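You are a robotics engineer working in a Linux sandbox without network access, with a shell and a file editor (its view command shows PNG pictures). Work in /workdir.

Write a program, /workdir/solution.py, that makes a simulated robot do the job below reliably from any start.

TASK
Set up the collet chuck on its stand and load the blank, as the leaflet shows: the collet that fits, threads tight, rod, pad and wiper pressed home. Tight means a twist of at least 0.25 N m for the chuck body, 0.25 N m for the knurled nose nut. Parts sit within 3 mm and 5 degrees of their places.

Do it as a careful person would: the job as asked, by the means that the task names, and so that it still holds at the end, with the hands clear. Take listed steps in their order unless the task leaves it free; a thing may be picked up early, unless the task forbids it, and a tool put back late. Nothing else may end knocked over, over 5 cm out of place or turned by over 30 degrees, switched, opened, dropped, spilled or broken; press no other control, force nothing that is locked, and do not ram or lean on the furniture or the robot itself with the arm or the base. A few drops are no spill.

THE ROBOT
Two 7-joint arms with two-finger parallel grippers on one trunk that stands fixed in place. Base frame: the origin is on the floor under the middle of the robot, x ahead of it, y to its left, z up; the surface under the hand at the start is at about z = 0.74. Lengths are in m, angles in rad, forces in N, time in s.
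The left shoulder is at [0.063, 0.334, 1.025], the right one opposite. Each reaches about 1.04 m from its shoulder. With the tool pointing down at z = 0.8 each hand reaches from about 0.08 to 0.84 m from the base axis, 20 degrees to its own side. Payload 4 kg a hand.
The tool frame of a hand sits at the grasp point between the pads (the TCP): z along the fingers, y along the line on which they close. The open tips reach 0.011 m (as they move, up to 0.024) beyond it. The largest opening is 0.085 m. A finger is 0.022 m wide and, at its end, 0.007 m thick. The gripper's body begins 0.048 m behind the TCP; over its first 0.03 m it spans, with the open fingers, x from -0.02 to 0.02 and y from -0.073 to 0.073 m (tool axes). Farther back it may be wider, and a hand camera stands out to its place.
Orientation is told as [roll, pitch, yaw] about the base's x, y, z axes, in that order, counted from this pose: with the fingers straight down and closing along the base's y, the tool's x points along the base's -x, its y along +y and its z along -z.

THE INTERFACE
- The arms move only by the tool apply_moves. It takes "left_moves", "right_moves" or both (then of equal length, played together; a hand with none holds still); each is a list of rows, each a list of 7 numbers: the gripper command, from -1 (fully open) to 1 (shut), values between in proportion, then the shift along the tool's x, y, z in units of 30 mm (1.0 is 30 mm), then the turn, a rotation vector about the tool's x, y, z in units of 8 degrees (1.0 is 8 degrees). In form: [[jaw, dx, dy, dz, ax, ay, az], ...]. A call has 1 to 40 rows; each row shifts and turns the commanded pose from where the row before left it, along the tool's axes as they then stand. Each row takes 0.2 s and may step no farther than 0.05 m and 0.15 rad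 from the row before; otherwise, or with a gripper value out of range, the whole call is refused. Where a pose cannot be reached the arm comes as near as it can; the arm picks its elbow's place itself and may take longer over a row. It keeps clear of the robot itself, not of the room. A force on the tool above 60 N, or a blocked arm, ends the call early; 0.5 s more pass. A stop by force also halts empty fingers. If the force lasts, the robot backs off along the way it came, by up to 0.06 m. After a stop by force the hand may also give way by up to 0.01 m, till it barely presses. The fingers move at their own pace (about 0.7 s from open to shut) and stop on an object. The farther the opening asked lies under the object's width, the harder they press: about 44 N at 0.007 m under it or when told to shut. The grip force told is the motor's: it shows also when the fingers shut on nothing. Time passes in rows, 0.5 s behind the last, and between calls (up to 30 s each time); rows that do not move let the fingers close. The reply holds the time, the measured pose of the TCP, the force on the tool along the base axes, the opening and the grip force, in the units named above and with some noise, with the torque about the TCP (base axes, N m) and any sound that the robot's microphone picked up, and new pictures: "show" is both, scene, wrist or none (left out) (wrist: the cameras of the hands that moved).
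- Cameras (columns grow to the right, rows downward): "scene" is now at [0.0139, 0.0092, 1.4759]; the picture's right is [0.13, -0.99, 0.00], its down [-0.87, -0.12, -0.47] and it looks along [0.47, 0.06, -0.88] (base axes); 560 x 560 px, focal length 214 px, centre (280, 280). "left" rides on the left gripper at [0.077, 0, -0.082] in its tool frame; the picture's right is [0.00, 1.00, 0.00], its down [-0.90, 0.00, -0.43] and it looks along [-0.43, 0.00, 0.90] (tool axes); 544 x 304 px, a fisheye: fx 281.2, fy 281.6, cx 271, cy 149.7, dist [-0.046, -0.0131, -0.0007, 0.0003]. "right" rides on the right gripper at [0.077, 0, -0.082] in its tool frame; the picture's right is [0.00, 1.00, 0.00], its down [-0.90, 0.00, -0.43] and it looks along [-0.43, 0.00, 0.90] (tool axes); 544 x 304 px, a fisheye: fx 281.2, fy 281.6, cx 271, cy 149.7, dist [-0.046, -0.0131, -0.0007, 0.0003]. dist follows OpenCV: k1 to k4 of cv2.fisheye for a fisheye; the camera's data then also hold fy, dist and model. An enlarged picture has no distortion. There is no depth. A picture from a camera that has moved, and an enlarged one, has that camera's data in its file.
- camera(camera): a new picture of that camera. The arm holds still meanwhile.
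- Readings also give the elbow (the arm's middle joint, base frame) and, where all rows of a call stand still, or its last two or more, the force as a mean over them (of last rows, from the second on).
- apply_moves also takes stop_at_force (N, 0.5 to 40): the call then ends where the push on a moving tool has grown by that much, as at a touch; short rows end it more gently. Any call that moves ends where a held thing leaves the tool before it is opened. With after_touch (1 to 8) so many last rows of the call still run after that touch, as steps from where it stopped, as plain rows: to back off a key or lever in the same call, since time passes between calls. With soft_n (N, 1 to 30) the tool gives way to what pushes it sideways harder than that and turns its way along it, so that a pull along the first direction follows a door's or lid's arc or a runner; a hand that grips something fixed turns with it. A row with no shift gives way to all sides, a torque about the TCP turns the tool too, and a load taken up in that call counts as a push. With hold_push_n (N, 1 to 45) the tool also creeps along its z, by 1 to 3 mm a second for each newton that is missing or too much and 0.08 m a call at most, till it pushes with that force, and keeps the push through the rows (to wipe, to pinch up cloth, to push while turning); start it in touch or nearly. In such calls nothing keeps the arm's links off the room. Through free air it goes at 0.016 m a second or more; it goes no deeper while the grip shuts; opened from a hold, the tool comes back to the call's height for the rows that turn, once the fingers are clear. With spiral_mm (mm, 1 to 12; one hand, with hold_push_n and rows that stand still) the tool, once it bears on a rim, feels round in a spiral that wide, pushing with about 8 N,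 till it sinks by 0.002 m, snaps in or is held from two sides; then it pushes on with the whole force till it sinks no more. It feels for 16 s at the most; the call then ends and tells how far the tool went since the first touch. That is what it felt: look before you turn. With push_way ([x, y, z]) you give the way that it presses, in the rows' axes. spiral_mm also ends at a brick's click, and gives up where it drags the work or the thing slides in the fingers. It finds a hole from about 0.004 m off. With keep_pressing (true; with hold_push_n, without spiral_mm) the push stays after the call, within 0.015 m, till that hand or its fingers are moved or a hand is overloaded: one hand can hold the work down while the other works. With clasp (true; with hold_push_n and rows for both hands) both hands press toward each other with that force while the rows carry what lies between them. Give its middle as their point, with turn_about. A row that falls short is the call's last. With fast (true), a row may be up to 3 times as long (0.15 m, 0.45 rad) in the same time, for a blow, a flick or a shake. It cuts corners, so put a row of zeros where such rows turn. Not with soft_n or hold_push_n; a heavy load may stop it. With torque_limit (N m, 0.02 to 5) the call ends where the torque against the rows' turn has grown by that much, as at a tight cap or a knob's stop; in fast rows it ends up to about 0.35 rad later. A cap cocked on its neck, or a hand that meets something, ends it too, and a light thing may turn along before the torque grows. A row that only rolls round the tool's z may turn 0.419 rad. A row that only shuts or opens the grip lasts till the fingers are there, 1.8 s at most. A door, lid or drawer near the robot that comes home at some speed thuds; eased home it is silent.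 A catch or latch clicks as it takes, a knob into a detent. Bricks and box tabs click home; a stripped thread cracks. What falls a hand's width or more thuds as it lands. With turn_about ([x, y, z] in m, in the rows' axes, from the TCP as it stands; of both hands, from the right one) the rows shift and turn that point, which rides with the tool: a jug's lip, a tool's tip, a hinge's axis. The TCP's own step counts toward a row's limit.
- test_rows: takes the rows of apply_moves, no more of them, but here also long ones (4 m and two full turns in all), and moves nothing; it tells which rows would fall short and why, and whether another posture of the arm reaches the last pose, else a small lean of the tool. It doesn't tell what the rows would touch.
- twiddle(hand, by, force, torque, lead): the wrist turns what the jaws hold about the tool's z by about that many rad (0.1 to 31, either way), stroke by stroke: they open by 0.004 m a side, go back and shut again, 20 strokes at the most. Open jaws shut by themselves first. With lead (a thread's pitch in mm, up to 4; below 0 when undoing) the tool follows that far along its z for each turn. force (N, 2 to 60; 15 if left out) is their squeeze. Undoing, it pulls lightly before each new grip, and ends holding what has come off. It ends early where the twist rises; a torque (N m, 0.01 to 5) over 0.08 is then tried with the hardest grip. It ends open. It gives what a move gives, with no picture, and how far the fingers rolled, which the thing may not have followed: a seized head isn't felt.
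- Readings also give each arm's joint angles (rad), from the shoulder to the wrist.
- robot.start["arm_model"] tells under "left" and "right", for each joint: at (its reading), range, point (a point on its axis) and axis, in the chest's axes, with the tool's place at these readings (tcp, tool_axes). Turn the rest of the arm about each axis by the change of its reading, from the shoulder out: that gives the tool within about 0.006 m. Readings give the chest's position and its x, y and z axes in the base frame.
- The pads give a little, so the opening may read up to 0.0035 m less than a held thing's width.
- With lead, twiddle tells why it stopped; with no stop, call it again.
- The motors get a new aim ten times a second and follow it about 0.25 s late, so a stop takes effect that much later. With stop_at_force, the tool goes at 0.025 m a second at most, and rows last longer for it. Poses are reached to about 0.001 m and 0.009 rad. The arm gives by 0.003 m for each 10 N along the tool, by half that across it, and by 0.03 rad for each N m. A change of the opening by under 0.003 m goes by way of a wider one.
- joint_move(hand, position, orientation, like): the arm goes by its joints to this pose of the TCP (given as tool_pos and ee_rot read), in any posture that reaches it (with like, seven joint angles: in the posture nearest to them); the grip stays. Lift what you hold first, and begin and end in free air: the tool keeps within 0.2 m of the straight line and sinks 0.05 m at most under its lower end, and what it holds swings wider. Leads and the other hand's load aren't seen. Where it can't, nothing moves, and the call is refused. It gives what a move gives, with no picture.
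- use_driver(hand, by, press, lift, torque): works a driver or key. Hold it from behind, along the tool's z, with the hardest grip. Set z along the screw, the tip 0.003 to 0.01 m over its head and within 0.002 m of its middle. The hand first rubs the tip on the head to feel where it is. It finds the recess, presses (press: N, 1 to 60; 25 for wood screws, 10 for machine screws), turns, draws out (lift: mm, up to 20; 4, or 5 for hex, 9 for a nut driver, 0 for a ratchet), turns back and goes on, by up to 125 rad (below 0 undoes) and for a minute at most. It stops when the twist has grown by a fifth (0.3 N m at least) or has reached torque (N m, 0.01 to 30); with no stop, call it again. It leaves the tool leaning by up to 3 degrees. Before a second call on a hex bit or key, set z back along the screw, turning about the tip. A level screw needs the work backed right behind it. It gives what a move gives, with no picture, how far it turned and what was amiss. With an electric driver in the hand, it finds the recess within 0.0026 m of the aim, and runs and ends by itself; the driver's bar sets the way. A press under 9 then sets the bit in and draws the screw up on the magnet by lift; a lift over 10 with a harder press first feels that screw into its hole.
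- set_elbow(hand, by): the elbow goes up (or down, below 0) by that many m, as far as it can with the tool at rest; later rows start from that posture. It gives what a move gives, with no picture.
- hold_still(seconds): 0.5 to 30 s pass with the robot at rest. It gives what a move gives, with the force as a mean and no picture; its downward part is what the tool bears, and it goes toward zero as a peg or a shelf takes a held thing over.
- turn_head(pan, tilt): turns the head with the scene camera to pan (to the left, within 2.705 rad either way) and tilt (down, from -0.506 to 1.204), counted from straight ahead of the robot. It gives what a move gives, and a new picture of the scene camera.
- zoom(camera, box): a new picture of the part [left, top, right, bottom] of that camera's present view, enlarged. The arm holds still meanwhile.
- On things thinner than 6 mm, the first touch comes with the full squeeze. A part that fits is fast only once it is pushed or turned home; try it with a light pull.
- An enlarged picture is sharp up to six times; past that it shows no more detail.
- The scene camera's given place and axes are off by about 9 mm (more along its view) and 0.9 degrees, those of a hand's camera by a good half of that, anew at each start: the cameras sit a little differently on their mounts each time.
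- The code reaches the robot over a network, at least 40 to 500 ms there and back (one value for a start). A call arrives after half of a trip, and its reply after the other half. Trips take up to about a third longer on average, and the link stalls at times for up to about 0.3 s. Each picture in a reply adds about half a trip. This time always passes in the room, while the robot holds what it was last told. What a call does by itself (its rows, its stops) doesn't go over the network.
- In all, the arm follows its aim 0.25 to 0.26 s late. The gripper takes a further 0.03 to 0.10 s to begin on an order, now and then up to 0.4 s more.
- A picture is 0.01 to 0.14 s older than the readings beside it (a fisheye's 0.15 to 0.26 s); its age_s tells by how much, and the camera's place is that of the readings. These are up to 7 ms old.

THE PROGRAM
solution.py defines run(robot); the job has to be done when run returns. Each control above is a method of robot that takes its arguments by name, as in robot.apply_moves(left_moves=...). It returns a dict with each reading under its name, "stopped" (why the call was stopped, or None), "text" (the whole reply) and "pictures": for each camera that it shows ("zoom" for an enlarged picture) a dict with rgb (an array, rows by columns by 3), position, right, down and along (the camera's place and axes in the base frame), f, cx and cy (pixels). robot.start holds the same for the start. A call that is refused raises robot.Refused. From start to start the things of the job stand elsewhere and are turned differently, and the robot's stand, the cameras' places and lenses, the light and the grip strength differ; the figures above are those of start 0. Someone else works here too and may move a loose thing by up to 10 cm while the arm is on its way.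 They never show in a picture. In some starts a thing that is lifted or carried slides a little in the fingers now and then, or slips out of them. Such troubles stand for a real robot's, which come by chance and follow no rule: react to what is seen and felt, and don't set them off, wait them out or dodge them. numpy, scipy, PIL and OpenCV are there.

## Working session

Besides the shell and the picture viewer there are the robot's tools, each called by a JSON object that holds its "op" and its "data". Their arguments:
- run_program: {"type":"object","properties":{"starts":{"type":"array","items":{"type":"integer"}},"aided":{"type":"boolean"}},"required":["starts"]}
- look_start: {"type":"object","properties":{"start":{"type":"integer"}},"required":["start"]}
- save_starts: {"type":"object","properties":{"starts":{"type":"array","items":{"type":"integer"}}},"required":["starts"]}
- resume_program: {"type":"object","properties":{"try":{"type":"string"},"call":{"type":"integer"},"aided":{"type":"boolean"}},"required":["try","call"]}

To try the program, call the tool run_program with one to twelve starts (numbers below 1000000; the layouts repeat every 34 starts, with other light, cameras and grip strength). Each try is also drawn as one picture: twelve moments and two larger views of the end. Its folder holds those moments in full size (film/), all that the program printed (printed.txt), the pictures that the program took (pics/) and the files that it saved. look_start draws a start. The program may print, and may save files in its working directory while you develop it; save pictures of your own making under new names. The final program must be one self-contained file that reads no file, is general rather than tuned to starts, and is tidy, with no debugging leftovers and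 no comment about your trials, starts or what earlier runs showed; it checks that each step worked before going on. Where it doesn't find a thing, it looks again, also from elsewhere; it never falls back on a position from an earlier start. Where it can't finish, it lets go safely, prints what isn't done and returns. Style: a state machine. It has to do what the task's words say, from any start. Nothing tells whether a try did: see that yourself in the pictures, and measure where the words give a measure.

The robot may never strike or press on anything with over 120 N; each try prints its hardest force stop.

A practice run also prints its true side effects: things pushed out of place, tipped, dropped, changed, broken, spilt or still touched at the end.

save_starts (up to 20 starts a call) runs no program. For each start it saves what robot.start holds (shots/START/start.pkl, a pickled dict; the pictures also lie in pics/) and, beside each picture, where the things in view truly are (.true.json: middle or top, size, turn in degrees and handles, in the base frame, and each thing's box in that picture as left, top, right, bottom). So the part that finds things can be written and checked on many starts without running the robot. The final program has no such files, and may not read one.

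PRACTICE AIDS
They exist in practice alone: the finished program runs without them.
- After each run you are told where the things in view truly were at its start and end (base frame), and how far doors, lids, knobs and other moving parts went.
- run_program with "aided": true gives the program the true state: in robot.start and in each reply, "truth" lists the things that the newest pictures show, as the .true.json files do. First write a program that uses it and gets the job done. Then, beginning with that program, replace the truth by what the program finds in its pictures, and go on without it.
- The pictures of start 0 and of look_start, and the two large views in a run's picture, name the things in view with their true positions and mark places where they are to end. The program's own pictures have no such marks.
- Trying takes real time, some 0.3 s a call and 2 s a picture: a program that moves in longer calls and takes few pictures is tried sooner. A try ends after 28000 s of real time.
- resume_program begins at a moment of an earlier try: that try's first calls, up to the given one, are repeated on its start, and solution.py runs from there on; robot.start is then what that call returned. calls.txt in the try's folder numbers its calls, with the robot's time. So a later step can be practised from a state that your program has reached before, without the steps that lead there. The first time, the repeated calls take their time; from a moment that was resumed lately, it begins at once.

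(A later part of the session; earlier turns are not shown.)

```bash
cd /workdir && cat src/30_view.py src/40_bench.py
```

```text
# ---------------------------------------------------------------- pictures

# Mean and spread of log brightness, log red/green and log blue/green, counted from the bench's.
FINISHES = {
    "bench": ((-0.05, 0.0, 0.0), (0.20, 0.05, 0.05)),
    "black": ((-0.95, 0.04, 0.08), (0.35, 0.09, 0.11)),
    "slate": ((-0.27, 0.11, 0.16), (0.25, 0.06, 0.07)),
    "steel": ((0.35, 0.15, 0.18), (0.45, 0.07, 0.08)),
    "blue": ((-0.10, -0.35, 0.60), (0.30, 0.17, 0.15)),
    "brass": ((0.05, 0.41, -0.40), (0.40, 0.09, 0.13)),
    "dim brass": ((-0.60, 0.22, -0.36), (0.35, 0.13, 0.18)),
    "orange": ((0.22, 0.60, -0.60), (0.35, 0.10, 0.17)),
    "dim orange": ((-0.50, 0.60, -0.53), (0.35, 0.15, 0.22)),
    "red": ((-0.40, 0.78, 0.03), (0.35, 0.24, 0.14)),
    "green": ((-0.40, -0.46, -0.20), (0.30, 0.15, 0.13)),
}
SEEN = 0.45  # the score from which a match counts
LENIENT = 0.7  # the least credit for colour where a part is expected: seen from near, steel mirrors the hand


class View:
    """An enlarged picture and its camera. mount_error is a shift and a turn in the camera's axes;
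    each of the screens holds the corners of a piece of the gripper that blocks the sight."""

    def __init__(self, picture, mount_error=np.zeros(6), screens=()):
        self.given_eye = np.array(picture["position"], float)
        self.given_axes = Rotation.from_matrix(
            np.transpose([picture["right"], picture["down"], picture["along"]])).as_matrix()
        self.focal, self.centre = picture["f"], np.array([picture["cx"], picture["cy"]])
        self.size = np.array(picture["rgb"].shape[1::-1])
        self.correct(mount_error)
        free = np.ones(self.size[::-1], np.uint8)
        for corners in screens:
            cv2.fillConvexPoly(free, cv2.convexHull(np.int32(self.project(corners))), 0)
        self.free = cv2.erode(free, np.ones((9, 9))) > 0
        self.log = cv2.GaussianBlur(np.log(np.float32(picture["rgb"]) + 20), (0, 0), 1.0)
        smooth = cv2.GaussianBlur(np.float32(picture["rgb"]), (0, 0), 1.0)
        self.slopes = [cv2.Scharr(smooth, -1, *order) / 32 for order in ((1, 0), (0, 1))]
        self.grain = self._edge_field() * self.free

    def correct(self, mount_error):
        self.eye = self.given_eye + self.given_axes @ mount_error[:3]
        self.axes = self.given_axes @ rot(mount_error[3:])

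    def _edge_field(self):
        """The edge direction at each pixel as a doubled angle, of length 1 where the edge is clear."""
        dx, dy = (cv2.Scharr(self.log, -1, *order) / 32 for order in ((1, 0), (0, 1)))
        xx, yy, xy = (dx * dx).sum(2), (dy * dy).sum(2), (dx * dy).sum(2)
        noise = max(0.015 ** 2, 5 * float(np.percentile(xx + yy, 35)))
        return (xx - yy + 2j * xy) / (xx + yy + noise)

    @cached_property
    def tint(self):
        """Each pixel's brightness and colour, counted from those of the bench around it."""
        red, green, blue = np.moveaxis(self.log, 2, 0)
        tint = np.dstack([self.log.mean(axis=2), red - green, blue - green])
        small = tint[::8, ::8]
        bench = (small[..., 1] < -0.05) & (small[..., 2] < -0.03) & (small[..., 1] + small[..., 2] < -0.22)
        if bench.sum() < 20:
            return tint - np.float32([np.median(small[..., 0]), -0.22, -0.22])
        usual = np.median(small[bench], axis=0)
        weight = np.float32((np.abs(small - usual) < [0.5, 0.1, 0.1]).all(axis=2))
        around = ((cv2.GaussianBlur(small * weight[..., None], (0, 0), 7) + 0.02 * usual)
                  / (cv2.GaussianBlur(weight, (0, 0), 7)[..., None] + 0.02))
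        return tint - cv2.resize(around, tint.shape[1::-1])

    @cached_property
    def likeness(self):
        """For each finish, how much each pixel looks like it rather than like anything else."""
        tint = np.moveaxis(self.tint, 2, 0).copy()
        misfits = {finish: sum(((plane - mean) / spread) ** 2 for plane, mean, spread in zip(tint, *colour))
                   for finish, colour in FINISHES.items()}
        rival = np.minimum(np.min(list(misfits.values()), axis=0) + 4, np.minimum(misfits["bench"], 12))
        return {finish: expit((rival - misfit) / 2) for finish, misfit in misfits.items()}

    @cached_property
    def bare(self):
        """The pixels that may be bench, lit or in shadow."""
        return (self.tint[..., 0] < 0.4) & (np.abs(self.tint[..., 1:]) < 0.17).all(axis=2)

    def project(self, points):
        seen = (points - self.eye) @ self.axes
        return seen[..., :2] / seen[..., 2:] * self.focal + self.centre

    def shows(self, pixels, margin=2):
        return ((pixels >= margin) & (pixels < self.size - margin)).all(axis=-1)

    def sample(self, image, points, shifts=lattice()):
        """The image's values at the points under each of the shifts; 0 outside of it."""
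        seen = np.float32((points - self.eye) @ self.axes).T[:, None] + np.float32(shifts @ self.axes).T[:, :, None]
        column, row = (np.rint(seen[i] / seen[2] * self.focal + self.centre[i]).astype(np.int32) for i in (0, 1))
        inside = (column >= 0) & (column < self.size[0]) & (row >= 0) & (row < self.size[1])
        return image.ravel()[(row * self.size[0] + column) * inside] * inside

    def pixel_size(self, point):
        return length(point - self.eye) / self.focal

    def in_sight(self, points, outward, things):
        lifted = points + 0.25 * MM * outward
        screened = self.sample(~self.free, points)[0]
        return ~np.any([screened] + [solid.hides(pose, lifted, self.eye) for solid, pose in things], axis=0)

    def faces(self, solid, pose, others=()):
        """For each finish, the points in sight and their shares of its area in the picture."""
        faces = {}
        for finish, (points, normals) in solid.faces.items():
            points, normals = pose.place(points), normals @ pose.frame.T
            facing = (normals * unit(self.eye - points)).sum(axis=1)
            seen = (facing > 0.25) & self.in_sight(points, normals, [(solid, pose), *others])
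            if seen.sum() > 5:
                faces[finish] = points[seen], facing[seen] / facing[seen].sum()
        return faces

    def edges(self, solid, pose, others=()):
        """The edge points in sight and the edges' normals in the picture."""
        frame = pose.frame
        points, outward, tangents = np.concatenate(
            [solid.rims, solid.contours((self.eye - pose.foot) @ frame)], axis=1) @ frame.T
        points = points + pose.foot
        seen = self.in_sight(points, outward, [(solid, pose), *others])
        along = self.project(points[seen] + 0.1 * MM * tangents[seen]) - self.project(points[seen])
        return points[seen], unit(along[:, ::-1] * [1, -1])

    def scores(self, solid, pose, shifts, others=(), least_colour=LENIENT):
        """Up to 1: how well edges and colours agree with the part at the more promising of the shifts."""
        points, normals = self.edges(solid, pose, others)
        directions = np.complex64((normals[:, 0] - 1j * normals[:, 1]) ** 2)
        few = slice(None, None, len(points) // 32 + 1)
        promising = np.argsort(-(self.sample(self.grain, points[few], shifts) @ directions[few]).real)
        promising = promising[:100 + len(shifts) // 50]
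        edge = (self.sample(self.grain, points, shifts[promising]) @ directions).real / max(len(points), 30)
        colours = [self.sample(self.likeness[finish], points, shifts[promising]) @ shares
                   for finish, (points, shares) in self.faces(solid, pose, others).items()]
        colour = np.prod(colours, axis=0) ** (1 / len(colours)) if colours else LENIENT
        scores = np.zeros(len(shifts))
        scores[promising] = edge * np.sqrt(np.maximum(colour, least_colour))
        return scores

    def best_match(self, solid, poses, shifts, others=(), least_colour=LENIENT):
        """The best of the poses under the best of the shifts."""
        scores = [self.scores(solid, pose, shifts, others, least_colour) for pose in poses]
        which, where = np.unravel_index(np.argmax(scores), np.shape(scores))
        return Match(float(scores[which][where]), poses[which].shifted(shifts[where]))

    def search(self, solid, tilt=0.0, least_colour=0.0):
        """The best few matches of the part resting on the bench with this tilt, anywhere in the picture."""
        ray = self.axes @ [*((self.size / 2 - self.centre) / self.focal), 1]
        middle = self.eye + ray * (BENCH - self.eye[2]) / ray[2]
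        pixel = self.pixel_size(middle)
        shifts = level_grid(0.62 * self.size.max() * pixel, 2.5 * pixel)
        poses = solid.resting(middle, tilt)
        scores = np.max([self.scores(solid, pose, shifts, (), least_colour) for pose in poses], axis=0)
        scores = scores.reshape(int(np.sqrt(len(shifts))), -1)
        peaks = np.flatnonzero((scores == cv2.dilate(scores, np.ones((9, 9)))) & (scores > 0.15))
        peaks = [peak for peak in peaks[np.argsort(-scores.ravel()[peaks])[:20]]
                 if self.on_bench(solid, poses[0].shifted(shifts[peak]))]
        return [self.best_match(solid, solid.resting(middle + shifts[peak], tilt), level_grid(5 * pixel, pixel), (),
                                least_colour) for peak in peaks[:4]]

    def settle(self, solid, pose, others=()):
        """The best match close to the pose, which may be off along the line of sight as well."""
        step = self.pixel_size(pose.foot)
        shifts = lattice((self.axes[:, 0], 3 * MM, 1.5 * step), (self.axes[:, 1], 3 * MM, 1.5 * step),
                         (unit(solid.middle(pose) - self.eye), 20 * MM, 2 * MM))
        return self.best_match(solid, [pose], shifts, others)

    def on_bench(self, solid, pose):
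        """Whether there is bench around the part, as there is not around one printed on the leaflet."""
        angles = np.linspace(0, 2 * np.pi, 36, endpoint=False)
        ring = (at_height(solid.middle(pose), BENCH)
                + (solid.radius + 12 * MM) * np.transpose([np.cos(angles), np.sin(angles)]) @ LEVEL)
        ring = ring[self.in_sight(ring, UP, [(solid, pose)])]
        return self.sample(self.bare, ring).sum() > 0.55 * len(ring)

    def nearest_edges(self, points, normals, reach):
        """Where the picture has an edge near each point along its normal, and how clear it is."""
        offsets = np.arange(-reach - 1, reach + 1.1, 0.5)
        pixels = self.project(points)
        lines = np.float32(pixels[:, None] + normals[:, None] * offsets[:, None])
        dx, dy = (cv2.remap(slope, lines, None, cv2.INTER_CUBIC) for slope in self.slopes)
        across = np.linalg.norm(dx * normals[:, :1, None] + dy * normals[:, 1:, None], axis=2)
        whole = np.sqrt((dx ** 2 + dy ** 2).sum(axis=2))
        before, middle, after = across[:, :-2], across[:, 1:-1], across[:, 2:]
        clarity = (middle > before) * (middle >= after) * (middle > 0.9 * whole[:, 1:-1]) * middle / (middle + 6)
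        pick = np.arange(len(points)), (clarity * np.exp(-(offsets[1:-1] / reach) ** 2)).argmax(axis=1)
        offset = offsets[1:-1][pick[1]] + 0.25 * (after - before)[pick] / np.maximum(
            (2 * middle - before - after)[pick], 1e-3) * (clarity[pick] > 0)
        return pixels + normals * offset[:, None], clarity[pick] * self.shows(pixels, reach + 2)

    def edge_misfit(self, solid, pose, reach, others=()):
        """A function that tells how far, in pixels, a pose is from the edges found near this one."""
        points, normals = self.edges(solid, pose, others)
        targets, clarity = self.nearest_edges(points, normals, reach)
        own = (points - pose.foot) @ pose.frame
        return lambda trial: ((self.project(trial.place(own)) - targets) * normals).sum(axis=1) * clarity

    def fit(self, solid, pose, shifts, turns=np.zeros((0, 3)), others=()):
        """Fits the part to the edges. The shifts and turns are its freedoms, each as long as is likely."""
        def posed(values):
            turned = pose.turned(values[len(shifts):] @ turns, solid.middle(pose))
            return turned.shifted(values[:len(shifts)] @ shifts)

        values = np.zeros(len(shifts) + len(turns))
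        for reach in (5, 3, 2):
            misfit = self.edge_misfit(solid, posed(values), reach, others)
            values = solve(lambda trial: misfit(posed(trial)), values)
        return self.best_match(solid, [posed(values)], lattice(), others)

    def fit_resting(self, solid, pose):
        """Fits a part that is free to slide and turn on what it rests on."""
        return self.fit(solid, pose, np.diag([3, 3, 0.5]) * MM, np.array([0.1 * UP]))

    def evidence(self, solid, match):
        """Of two good matches, the one that explains more edges weighs more."""
        return (match.score - SEEN) * np.sqrt(len(self.edges(solid, match.pose)[0]))


def solve(misfit, values):
    """Robust least squares on misfits in pixels, for values that are expected within about 1 of 0."""
    def residuals(trial):
        pixels = misfit(trial)
        return np.concatenate([pixels / np.sqrt(1 + np.abs(pixels) / 0.5), 1.5 * trial])

    return least_squares(residuals, values).x


def calibrate(views, poses):
    """A hand camera's mount error and the stand's place, from the stand's poses in several views."""
    misfits = [view.edge_misfit(STAND, pose, 2) for view, pose in zip(views, poses)]
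    likely = np.array([10 * MM] * 3 + [0.02] * 3 + [30 * MM] * 2)
    middle = np.mean([pose.foot[:2] for pose in poses], axis=0)

    def misfit(values):
        for view in views:
            view.correct((values * likely)[:6])
        return np.concatenate([each(Pose.upright(middle + (values * likely)[6:])) for each in misfits])

    values = solve(misfit, np.zeros(8)) * likely
    return values[:6], Pose.upright(middle + values[6:])


# ---------------------------------------------------------------- the bench

class Bench:
    """What is known of the bench: the stand with the parts seated on it, the loose things,
    and the wall that the leaflet and the cartons make at the back."""

    LEAFLET_HEIGHT, LEAFLET_SLOPE, CARTON_HEIGHT = 0.27, 0.7, 0.12

    def __init__(self):
        self.stand = None
        self.seats = {STAND: 0.0}
        self.loose = {}
        self.wall = np.zeros((0, 3))

    @property
    def top(self):
        """The height of the stack over the bench."""
        return max(seat + solid.height for solid, seat in self.seats.items())

    def stack(self, stand):
        return [(solid, Pose.upright(stand.foot, seat)) for solid, seat in self.seats.items()]

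    def shift(self, shift):
        self.stand = self.stand.shifted(shift)
        self.loose = {solid: pose.shifted(shift) for solid, pose in self.loose.items()}
        self.wall = self.wall + shift

    def obstacles(self, without=None):
        things = [*self.stack(self.stand), *self.loose.items()]
        return np.concatenate([self.wall] + [pose.place(solid.shell) for solid, pose in things if solid is not without])

    def observe(self, views):
        """Notes and returns the loose things that stand upright in the views."""
        matches = [(match, solid) for view in views for solid in LOOSE if solid not in self.seats
                   for match in view.search(solid) if match.score > SEEN]
        found = {STAND: self.stand}
        for match, solid in sorted(matches, key=lambda entry: -entry[0].score):
            jump = length(match.pose.foot - self.loose.get(solid, match.pose).foot)
            if solid not in found and jump < 0.15 and self.has_room(solid, match.pose, found):
                found[solid] = self.loose[solid] = match.pose
        return found

    @staticmethod
    def has_room(solid, pose, things):
        """Whether the part can be at this pose beside the other things."""
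        size = solid.radius if abs(pose.axis[2]) > 0.9 else min(solid.radius, solid.height / 2) / 2
        return all(length((solid.middle(pose) - other.middle(place))[:2]) > 0.9 * (size + other.radius)
                   for other, place in things.items() if other is not solid)

    def sightings(self, views, solid):
        """Where the part may be in the views, however it lies; the best first."""
        matches = [match for view in views for tilt in solid.rests for match in view.search(solid, tilt, 0.4)]
        return sorted((match for match in matches
                       if self.has_room(solid, match.pose, {STAND: self.stand, **self.loose})), reverse=True)

    def find_wall(self, views):
        """Behind the stand, finds where the bare bench ends."""
        xs, ys = self.stand.foot[0] + np.arange(0.1, 0.45, 0.005), np.arange(-0.7, 0.7, 0.01)
        cells = np.array([(x, y, BENCH) for y in ys for x in xs])
        covered, paper = (np.any([view.sample(mask(view), cells) for view in views], axis=0).reshape(len(ys), -1)
                          for mask in (lambda view: ~view.bare,
                                       lambda view: (view.tint[..., 0] > 0.4) & (view.tint[..., 2] > 0)))
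        covered = cv2.morphologyEx(cv2.medianBlur(np.uint8(covered), 5), cv2.MORPH_OPEN, np.ones((9, 3)))
        paper = cv2.blur(paper.mean(axis=1), (1, 5)).ravel() > 0.25
        self.wall = np.reshape([
            (xs[row.argmax()] + leaflet * self.LEAFLET_SLOPE * height, y, BENCH + height)
            for y, row, leaflet in zip(ys, covered, paper) if row.any()
            for height in np.arange(0, self.LEAFLET_HEIGHT if leaflet else self.CARTON_HEIGHT, 0.015)], (-1, 3))
```

```bash
cd /workdir && cat src/50_arm.py dev/logger.py dev/build.sh dev/ed.py dev/common.py dev/pics.py
```

```text
# ---------------------------------------------------------------- the robot

class Trouble(Exception):
    """A step did not go as it should."""


class Link:
    """The robot, with its latest readings and the sounds heard since they were cleared."""

    def __init__(self, robot):
        self.robot = robot
        self.readings = robot.start
        self.sounds = ""

    def call(self, control, **arguments):
        try:
            reply = getattr(self.robot, control)(**arguments)
        except self.robot.Refused as refusal:
            raise Trouble(f"{control} was refused: {refusal}") from refusal
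        if "left_tool_pos" in reply:
            self.readings = reply
        self.sounds += "".join(line for line in reply["text"].splitlines() if "heard" in line)
        return reply

    def zoom(self, camera, middle, half, mount_error, screens=()):
        """An enlarged square of the camera's picture, moved inside its frame."""
        frame = np.array(self.robot.start["pictures"][camera]["rgb"].shape[1::-1])
        half = int(min(half, frame.min() / 2))
        middle = np.clip(np.rint(middle), half, frame - half)
        box = [int(v) for v in (*(middle - half), *(middle + half))]
        return View(self.call("zoom", camera=camera, box=box)["pictures"]["zoom"], mount_error, screens)


class Arm:
    """One arm with its gripper and its hand camera."""

    MAX_OPENING = 85 * MM
    FINGER_HALF_WIDTH = 11 * MM
    UPPER_ARM, FOREARM, WRIST_TO_TCP = 0.421, 0.314, 0.3095
    WRIST_RANGE = (0.29, 0.722)
    BEND_RANGE = (0.3, 1.85)
    SPIN_RANGE = (0.6, 5.7)
    ROW_SHIFT, ROW_TURN = 30 * MM, np.radians(8)
    CAMERA_PLACE = np.array([0.077, 0.0, -0.082])
    CAMERA_AXES = np.transpose([[0, 1, 0], [-0.903, 0, -0.43], [-0.43, 0, 0.903]])

    def __init__(self, link, side):
        self.link, self.side = link, side
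        self.sign = 1 if side == "left" else -1
        start = link.robot.start
        self.shoulder = (np.array(start["chest position"])
                         + np.array(start["arm_model"][side]["point"][1]) @ np.array(start["chest axes"]))
        self.lens = start["pictures"][side]
        self.rest = np.array([0.33, self.sign * 0.58, 1.04])
        self.opening = self.MAX_OPENING
        self.mount_error = np.zeros(6)
        self.stand = None  # the stand's pose as this arm measures it

    # Readings

    def read(self, name):
        return self.link.readings[f"{self.side}_{name}"]

    @property
    def position(self):
        return np.array(self.read("tool_pos"))

    @property
    def axes(self):
        return Rotation.from_euler("xyz", self.read("ee_rot")).as_matrix() @ TOOL_DOWN

    @property
    def spin(self):
        """The wrist's roll, clockwise from above; it has its stops near 0 and 2 pi."""
        by_joint = np.pi + self.sign * self.read("joint angles")[6]
        spin = self.spin_at(self.position, self.axes)
        return spin + 2 * np.pi * round((by_joint - spin) / (2 * np.pi))

    # Reach and room

    def bearing(self, point):
        return np.arctan2(point[1] - self.shoulder[1], point[0] - self.shoulder[0])

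    def upright_at(self, point, spin):
        return tool_axes(self.bearing(point) - spin)

    def spin_at(self, position, axes):
        return (self.bearing(position) - split_axes(axes)[0]) % (2 * np.pi)

    def stretch(self, position, axes):
        return length(position - self.WRIST_TO_TCP * axes[:, 2] - self.shoulder)

    def reaches(self, position, axes):
        """Whether the arm gets there with its elbow up and its wrist neither straight nor at a stop."""
        wrist = position - self.WRIST_TO_TCP * axes[:, 2] - self.shoulder
        stretch, way = length(wrist), unit(wrist)
        if not self.WRIST_RANGE[0] < stretch < self.WRIST_RANGE[1]:
            return False
        droop = np.arccos((self.FOREARM ** 2 + stretch ** 2 - self.UPPER_ARM ** 2) / (2 * self.FOREARM * stretch))
        forearm = way * np.cos(droop) - unit(UP - way * way[2]) * np.sin(droop)
        return self.BEND_RANGE[0] < length(swing(forearm, axes[:, 2])) < self.BEND_RANGE[1]

    def within_reach(self, position, axes):
        """The position, drawn towards the shoulder on the level as far as need be."""
        inward = unit(at_height(self.shoulder - position, 0))
        return position + inward * 1.2 * max(0, self.stretch(position, axes) - self.WRIST_RANGE[1])

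    def view_pose(self, point, distance, spin, least_lean=0.0):
        """A tool pose that points at the point from this far, as upright as the reach allows."""
        sideways = np.cross(unit(at_height(point - self.shoulder, 0)), UP)
        for lean in np.arange(least_lean, 0.9, 0.03):
            axes = rot(sideways * lean) @ self.upright_at(point, spin)
            position = point - distance * axes[:, 2]
            if self.stretch(position, axes) < self.WRIST_RANGE[1]:
                return position, axes
        raise Trouble(f"the {self.side} hand cannot get near enough to look")

    @staticmethod
    def hull(opening):
        """The fingers, links, wrist and camera as boxes (x, y and z ranges), mirrored along the tool's y."""
        pad, tip = opening / 2 / MM, tip_reach(opening) / MM
        return np.array([
            [(-11, 11), (pad, pad + 8), (tip - 38, tip)],
            [(-14, 14), (pad, pad + 17), (tip - 45, tip - 17)],
            [(-20, 20), (pad, pad + 33), (-48, tip - 36)],
            [(-20, 20), (30, 73), (-48, -35)],
            [(-38, 38), (0, 73), (-130, -52)],
            [(20, 102), (0, 20), (-130, -76)],
            [(20, 80), (0, 55), (-190, -130)],
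            [(-50, 50), (0, 50), (-400, -130)]]) * MM

    # Pictures

    def picture(self, point, radius):
        """An enlarged view of this much around the point."""
        seen = ((point - self.position) @ self.axes - self.CAMERA_PLACE) @ self.CAMERA_AXES
        angle = np.arctan2(length(seen[:2]), seen[2])
        offset = self.lens["f"] * angle * (1 + self.lens["dist"][0] * angle ** 2) * unit(seen[:2])
        fingers = [self.position + np.array(list(product(*box))) * [1, side, 1] @ self.axes.T
                   for box in self.hull(self.read("width"))[:4] for side in (-1, 1)]
        return self.link.zoom(self.side, offset + [self.lens["cx"], self.lens["cy"]],
                              self.lens["f"] * radius / length(seen), self.mount_error, fingers)

    # Moves

    def row(self, shift=(0, 0, 0), turn=(0, 0, 0)):
        jaw = np.clip(1 - 2 * self.opening / self.MAX_OPENING, -1, 1)
        return [float(v) for v in (jaw, *np.divide(shift, self.ROW_SHIFT), *np.divide(turn, self.ROW_TURN))]

    def line(self, start, end, spin, step):
        """Tool poses on a straight line; from this spin the wrist rolls the way round that is free of its stops."""
        (yaw, tilt), (end_yaw, end_tilt) = split_axes(start[1]), split_axes(end[1])
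        turn = self.bearing(end[0]) - self.spin_at(*end) - self.bearing(start[0]) + spin
        if np.cos(end_yaw - yaw) > 0.998:
            turn = np.sin(end_yaw - yaw)
        count = int(max(length(end[0] - start[0]) / step, (abs(turn) + length(end_tilt - tilt)) / 0.145)) + 1
        return [(start[0] + share * (end[0] - start[0]),
                 rot(tilt + share * (end_tilt - tilt)) @ tool_axes(yaw + share * turn))
                for share in np.linspace(0, 1, count + 1)]

    def rows_along(self, poses):
        return [self.row((end - start) @ axes, Rotation.from_matrix(axes.T @ end_axes).as_rotvec())
                for (start, axes), (end, end_axes) in zip(poses, poses[1:])]

    def play(self, rows, **options):
        """Plays the rows; returns why they were stopped, or None."""
        for first in range(0, len(rows), 40):
            reply = self.link.call("apply_moves", **{f"{self.side}_moves": rows[first:first + 40]}, **options)
            if reply["stopped"]:
                return reply["stopped"]
        return None

    def follow(self, poses):
        """Goes through the poses in free air and comes to rest."""
        stopped = self.play(self.rows_along(poses) + [self.row()])
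        if stopped or length(self.position - poses[-1][0]) > 15 * MM:
            raise Trouble(f"the {self.side} hand did not arrive: {stopped or 'it fell short'}")

    def move(self, position, axes=None, step=15 * MM):
        end = position, self.axes if axes is None else axes
        self.follow(self.line((self.position, self.axes), end, self.spin, step))

    def steer(self, position, axes):
        """Moves, and corrects what friction in the joints leaves undone."""
        for _ in range(7):
            self.move(position, axes, step=10 * MM)
            if length((self.position - position) * [1, 1, 0.6]) < 0.5 * MM:
                break

    def lower(self, distance, force, aside=0.0):
        """Goes down by the distance or till the push has grown by the force; tells whether it touched."""
        count = int(distance / (4 * MM)) + 1
        return bool(self.play([self.row((aside - distance * UP) @ self.axes / count)] * count, stop_at_force=force))

    def grip(self, opening):
        self.opening = opening
        self.play([self.row()])

    def park(self):
        """Goes by the joints to the side of the bench, with the elbow up."""
        roll = np.copysign(2.17, self.read("joint angles")[6])
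        yaw = self.bearing(self.rest) - np.pi - self.sign * roll
        self.link.call("joint_move", hand=self.side, position=self.rest.tolist(),
                       orientation=[0.0, 0.0, float(np.arctan2(np.sin(yaw), np.cos(yaw)))],
                       like=[-0.75, 0.175, 0.0, 1.755, 0.0, 1.21, float(roll)])


def headroom(boxes, position, axes):
    """How high over the bench the lowest corner of the boxes is."""
    ranges = boxes * np.where(np.arange(3) == 1, -np.abs(axes[2]), axes[2])[:, None]
    return position[2] - BENCH + ranges.min(axis=2).sum(axis=1).min()


def clearance(boxes, position, axes, points):
    """How near the points come to the boxes of a tool at this pose; negative inside them."""
    local = (points - position) @ axes
    local[:, 1] = np.abs(local[:, 1])
    local = local[(np.abs(local[:, :2]) < 0.14).all(axis=1) & (local[:, 2] < boxes[:, 2].max() + 0.04)]
    outside = np.maximum(boxes[..., 0] - local[:, None], local[:, None] - boxes[..., 1])
    distances = np.linalg.norm(np.maximum(outside, 0), axis=2) + np.minimum(outside.max(axis=2), 0)
    return float(distances.min(initial=0.04))




import pickle, traceback, time as _time
def run(robot):
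    np.set_printoptions(suppress=True,linewidth=200,precision=1)
    F=open('log.txt','w'); N=[0]; T={}; EV=[]
    def log(*a): print(*a,file=F,flush=True)
    for t in robot.start.get('truth') or []: T[t['name']]=t
    job=Job(robot); call0=Link.call
    def tru():
        if not job.step: return ''
        t=next((t for n,t in T.items() if n.endswith(job.step.solid.name)),None)
        return t and f"| T {np.array(t['centre'])*1000-[0,0,740]} tilt {t['tilt']} yaw {t['yaw']}"
    def call(self,control,**kw):
        N[0]+=1; r=call0(self,control,**kw)
        for t in r.get('truth') or []:
            o=T.get(t['name'])
            if o and 'carton' not in t['name'] and length(np.subtract(o['centre'],t['centre']))>.0025 and not(job.held and t['name'].endswith(job.step.solid.name)): log('      MOVED',t['name'],o['centre'],t['centre'],t['tilt'])
            T[t['name']]=t
        a=next((a for a in job.arms if a.side+'_moves' in kw or kw.get('hand')==a.side),None)
        if a:
            ex=[l[:150] for l in r['text'].split('\n') if not l.startswith(("left_","right_","chest","head","time")) and "joints allow" not in l]
            log(f"  #{N[0]} {r['time']} {a.side[0]} {control[:5]}{len(kw.get(a.side+'_moves',[]))}",*[f'{k[:9]}={v}' for k,v in kw.items() if k in('stop_at_force','hold_push_n','torque_limit')],'p',a.position*1000-[0,0,740],'spin %.1f lean %.3f'%(a.spin,length(split_axes(a.axes)[1])),'F',np.array(a.read('contact_force')),'w',round(a.read('width')*1000,1),*ex,*(['J',np.array(a.read('joint angles'))] if len(kw.get(a.side+'_moves',[0]*99))>12 else []))
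        if control=='zoom':
            a=job.arm
            EV.append(dict(n=N[0],state=S[0],why=[f.name for f in traceback.extract_stack()][-5:-2],cam=kw['camera'],pic={k:v for k,v in r['pictures']['zoom'].items() if k!='rgb'},pose=(a.position,a.axes),width=a.read('width'),mount=a.mount_error if kw['camera']!='scene' else job.scene_error.copy(),stand=a.stand and a.stand.foot,truth=dict(T),part=job.step and job.step.solid.name,held=job.held and (job.held.foot,job.held.axis)))
        return r
    Link.call=call; S=['']
    def wrap(name):
        f=getattr(Job,name)
        def g(self):
            S[0]=name; log('==',name.upper(),job.step.solid.name if job.step else '',f'(call {N[0]}) cpu {_time.process_time():.0f}')
            try: r=f(self)
            except Trouble as e: log('!! TROUBLE',e,tru()); raise
            if name=='calibrate':
                for a in job.arms: log('   cal',a.mount_error*1000,a.stand.foot*1000)
            if name=='survey': log('   missing',[s.name for s in LOOSE if s not in job.bench.loose])
            return r
        setattr(Job,name,g)
    for s in State:
        if s is not State.DONE: wrap(s.name.lower())
    fit0=View.fit
    def fit(self,solid,*a,**k):
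        m=fit0(self,solid,*a,**k); h=m.pose.into(job.arm.position,job.arm.axes)
        log(f'    @{N[0]} fit',solid.name[-10:],round(m.score,2),m.pose.along(solid.height/2 if solid is not STAND else 0)*1000-[0,0,740],'tilt %.1f'%np.degrees(m.pose.tilt),'tool',h.foot*1000,tru() if solid is not STAND else ''); return m
    View.fit=fit
    if 'DEV' in globals(): DEV(job,robot,log,T)
    try: job.run()
    except Exception: log('CRASH',traceback.format_exc()); print('CRASH')
    finally: pickle.dump(EV,open('ev.pkl','wb')); F.close()
#!/bin/sh
cd /workdir; cat src/*.py "$@" > solution.py; python3 -c "import solution"
def sub(f,*pairs):
    s=open(f).read()
    for a,b in zip(pairs[::2],pairs[1::2]):
        assert a in s,(f,a); s=s.replace(a,b)
    open(f,'w').write(s)
def cut(f,a,b,new):
    s=open(f).read(); i=s.index(a); j=s.index(b,i+1); open(f,'w').write(s[:i]+new+s[j:])
H,P,V,B,A,J=['/workdir/src/'+n+'.py' for n in('10_head','20_parts','30_view','40_bench','50_arm','60_job')]
import pickle,glob,sys,time
def load(*names):
    return ''.join(open(f).read() for f in sorted(glob.glob('/workdir/src/*.py')))
exec(load())
np.set_printoptions(suppress=True,linewidth=200,precision=2)
BY={s.name:s for s in LOOSE}; BY['slim sleeve blank']=BLANK; del BY['sleeve blank']; BY['stand']=STAND
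def true_pose(T,n):
    if n=='stand': return Pose.upright(np.array(T['stop rod holder']['centre'])+[.035,-.17,0])
    return Pose.upright(T[n]['centre'])
def tile(ims,cols,S,out='/workdir/pics/m1.png'):
    ims=[cv2.resize(i,(S,S),interpolation=cv2.INTER_AREA) for i in ims]; ims+=[ims[0]*0]*(-len(ims)%cols)
    cv2.imwrite(out,np.vstack([np.hstack(ims[i:i+cols]) for i in range(0,len(ims),cols)])[...,::-1])
def events(run):
    EV=pickle.load(open(f'/workdir/runs/{run}/ev.pkl','rb')); fs=sorted(glob.glob(f'/workdir/runs/{run}/pics/*_zoom.png'),key=lambda f:int(f.split('/')[-1].split('_')[0]))[-len(EV):]
    for e,f in zip(EV,fs): e['file']=f; e['run']=run
    return EV
def view_of(e):
    e['pic']['rgb']=cv2.imread(e['file'])[...,::-1].copy(); return View(e['pic'],e['mount'])
def draw(im,v,so,pose,others=(),col=(255,0,255)):
    for u in v.project(v.edges(so,pose,others)[0]): cv2.circle(im,tuple(np.rint(u).astype(int)),1,col,-1)
    return im
exec(open('/workdir/dev/common.py').read())
# usage: pics.py cols size run:calls ...
cols,S=int(sys.argv[1]),int(sys.argv[2]); ims=[]
for a in sys.argv[3:]:
    r,c=a.split(':'); rg=[[int(x) for x in (p.split('-')*2)[:2]] for p in c.split(',')]
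    for e in events(r):
        if any(lo<=e['n']<=hi for lo,hi in rg):
            im=cv2.imread(e['file'])[...,::-1].copy(); cv2.putText(im,f"{r[9:]}: {e['n']} {e['state']}",(2,22),0,.8,(255,0,255),2); ims.append(im)
tile(ims,cols,S)
```

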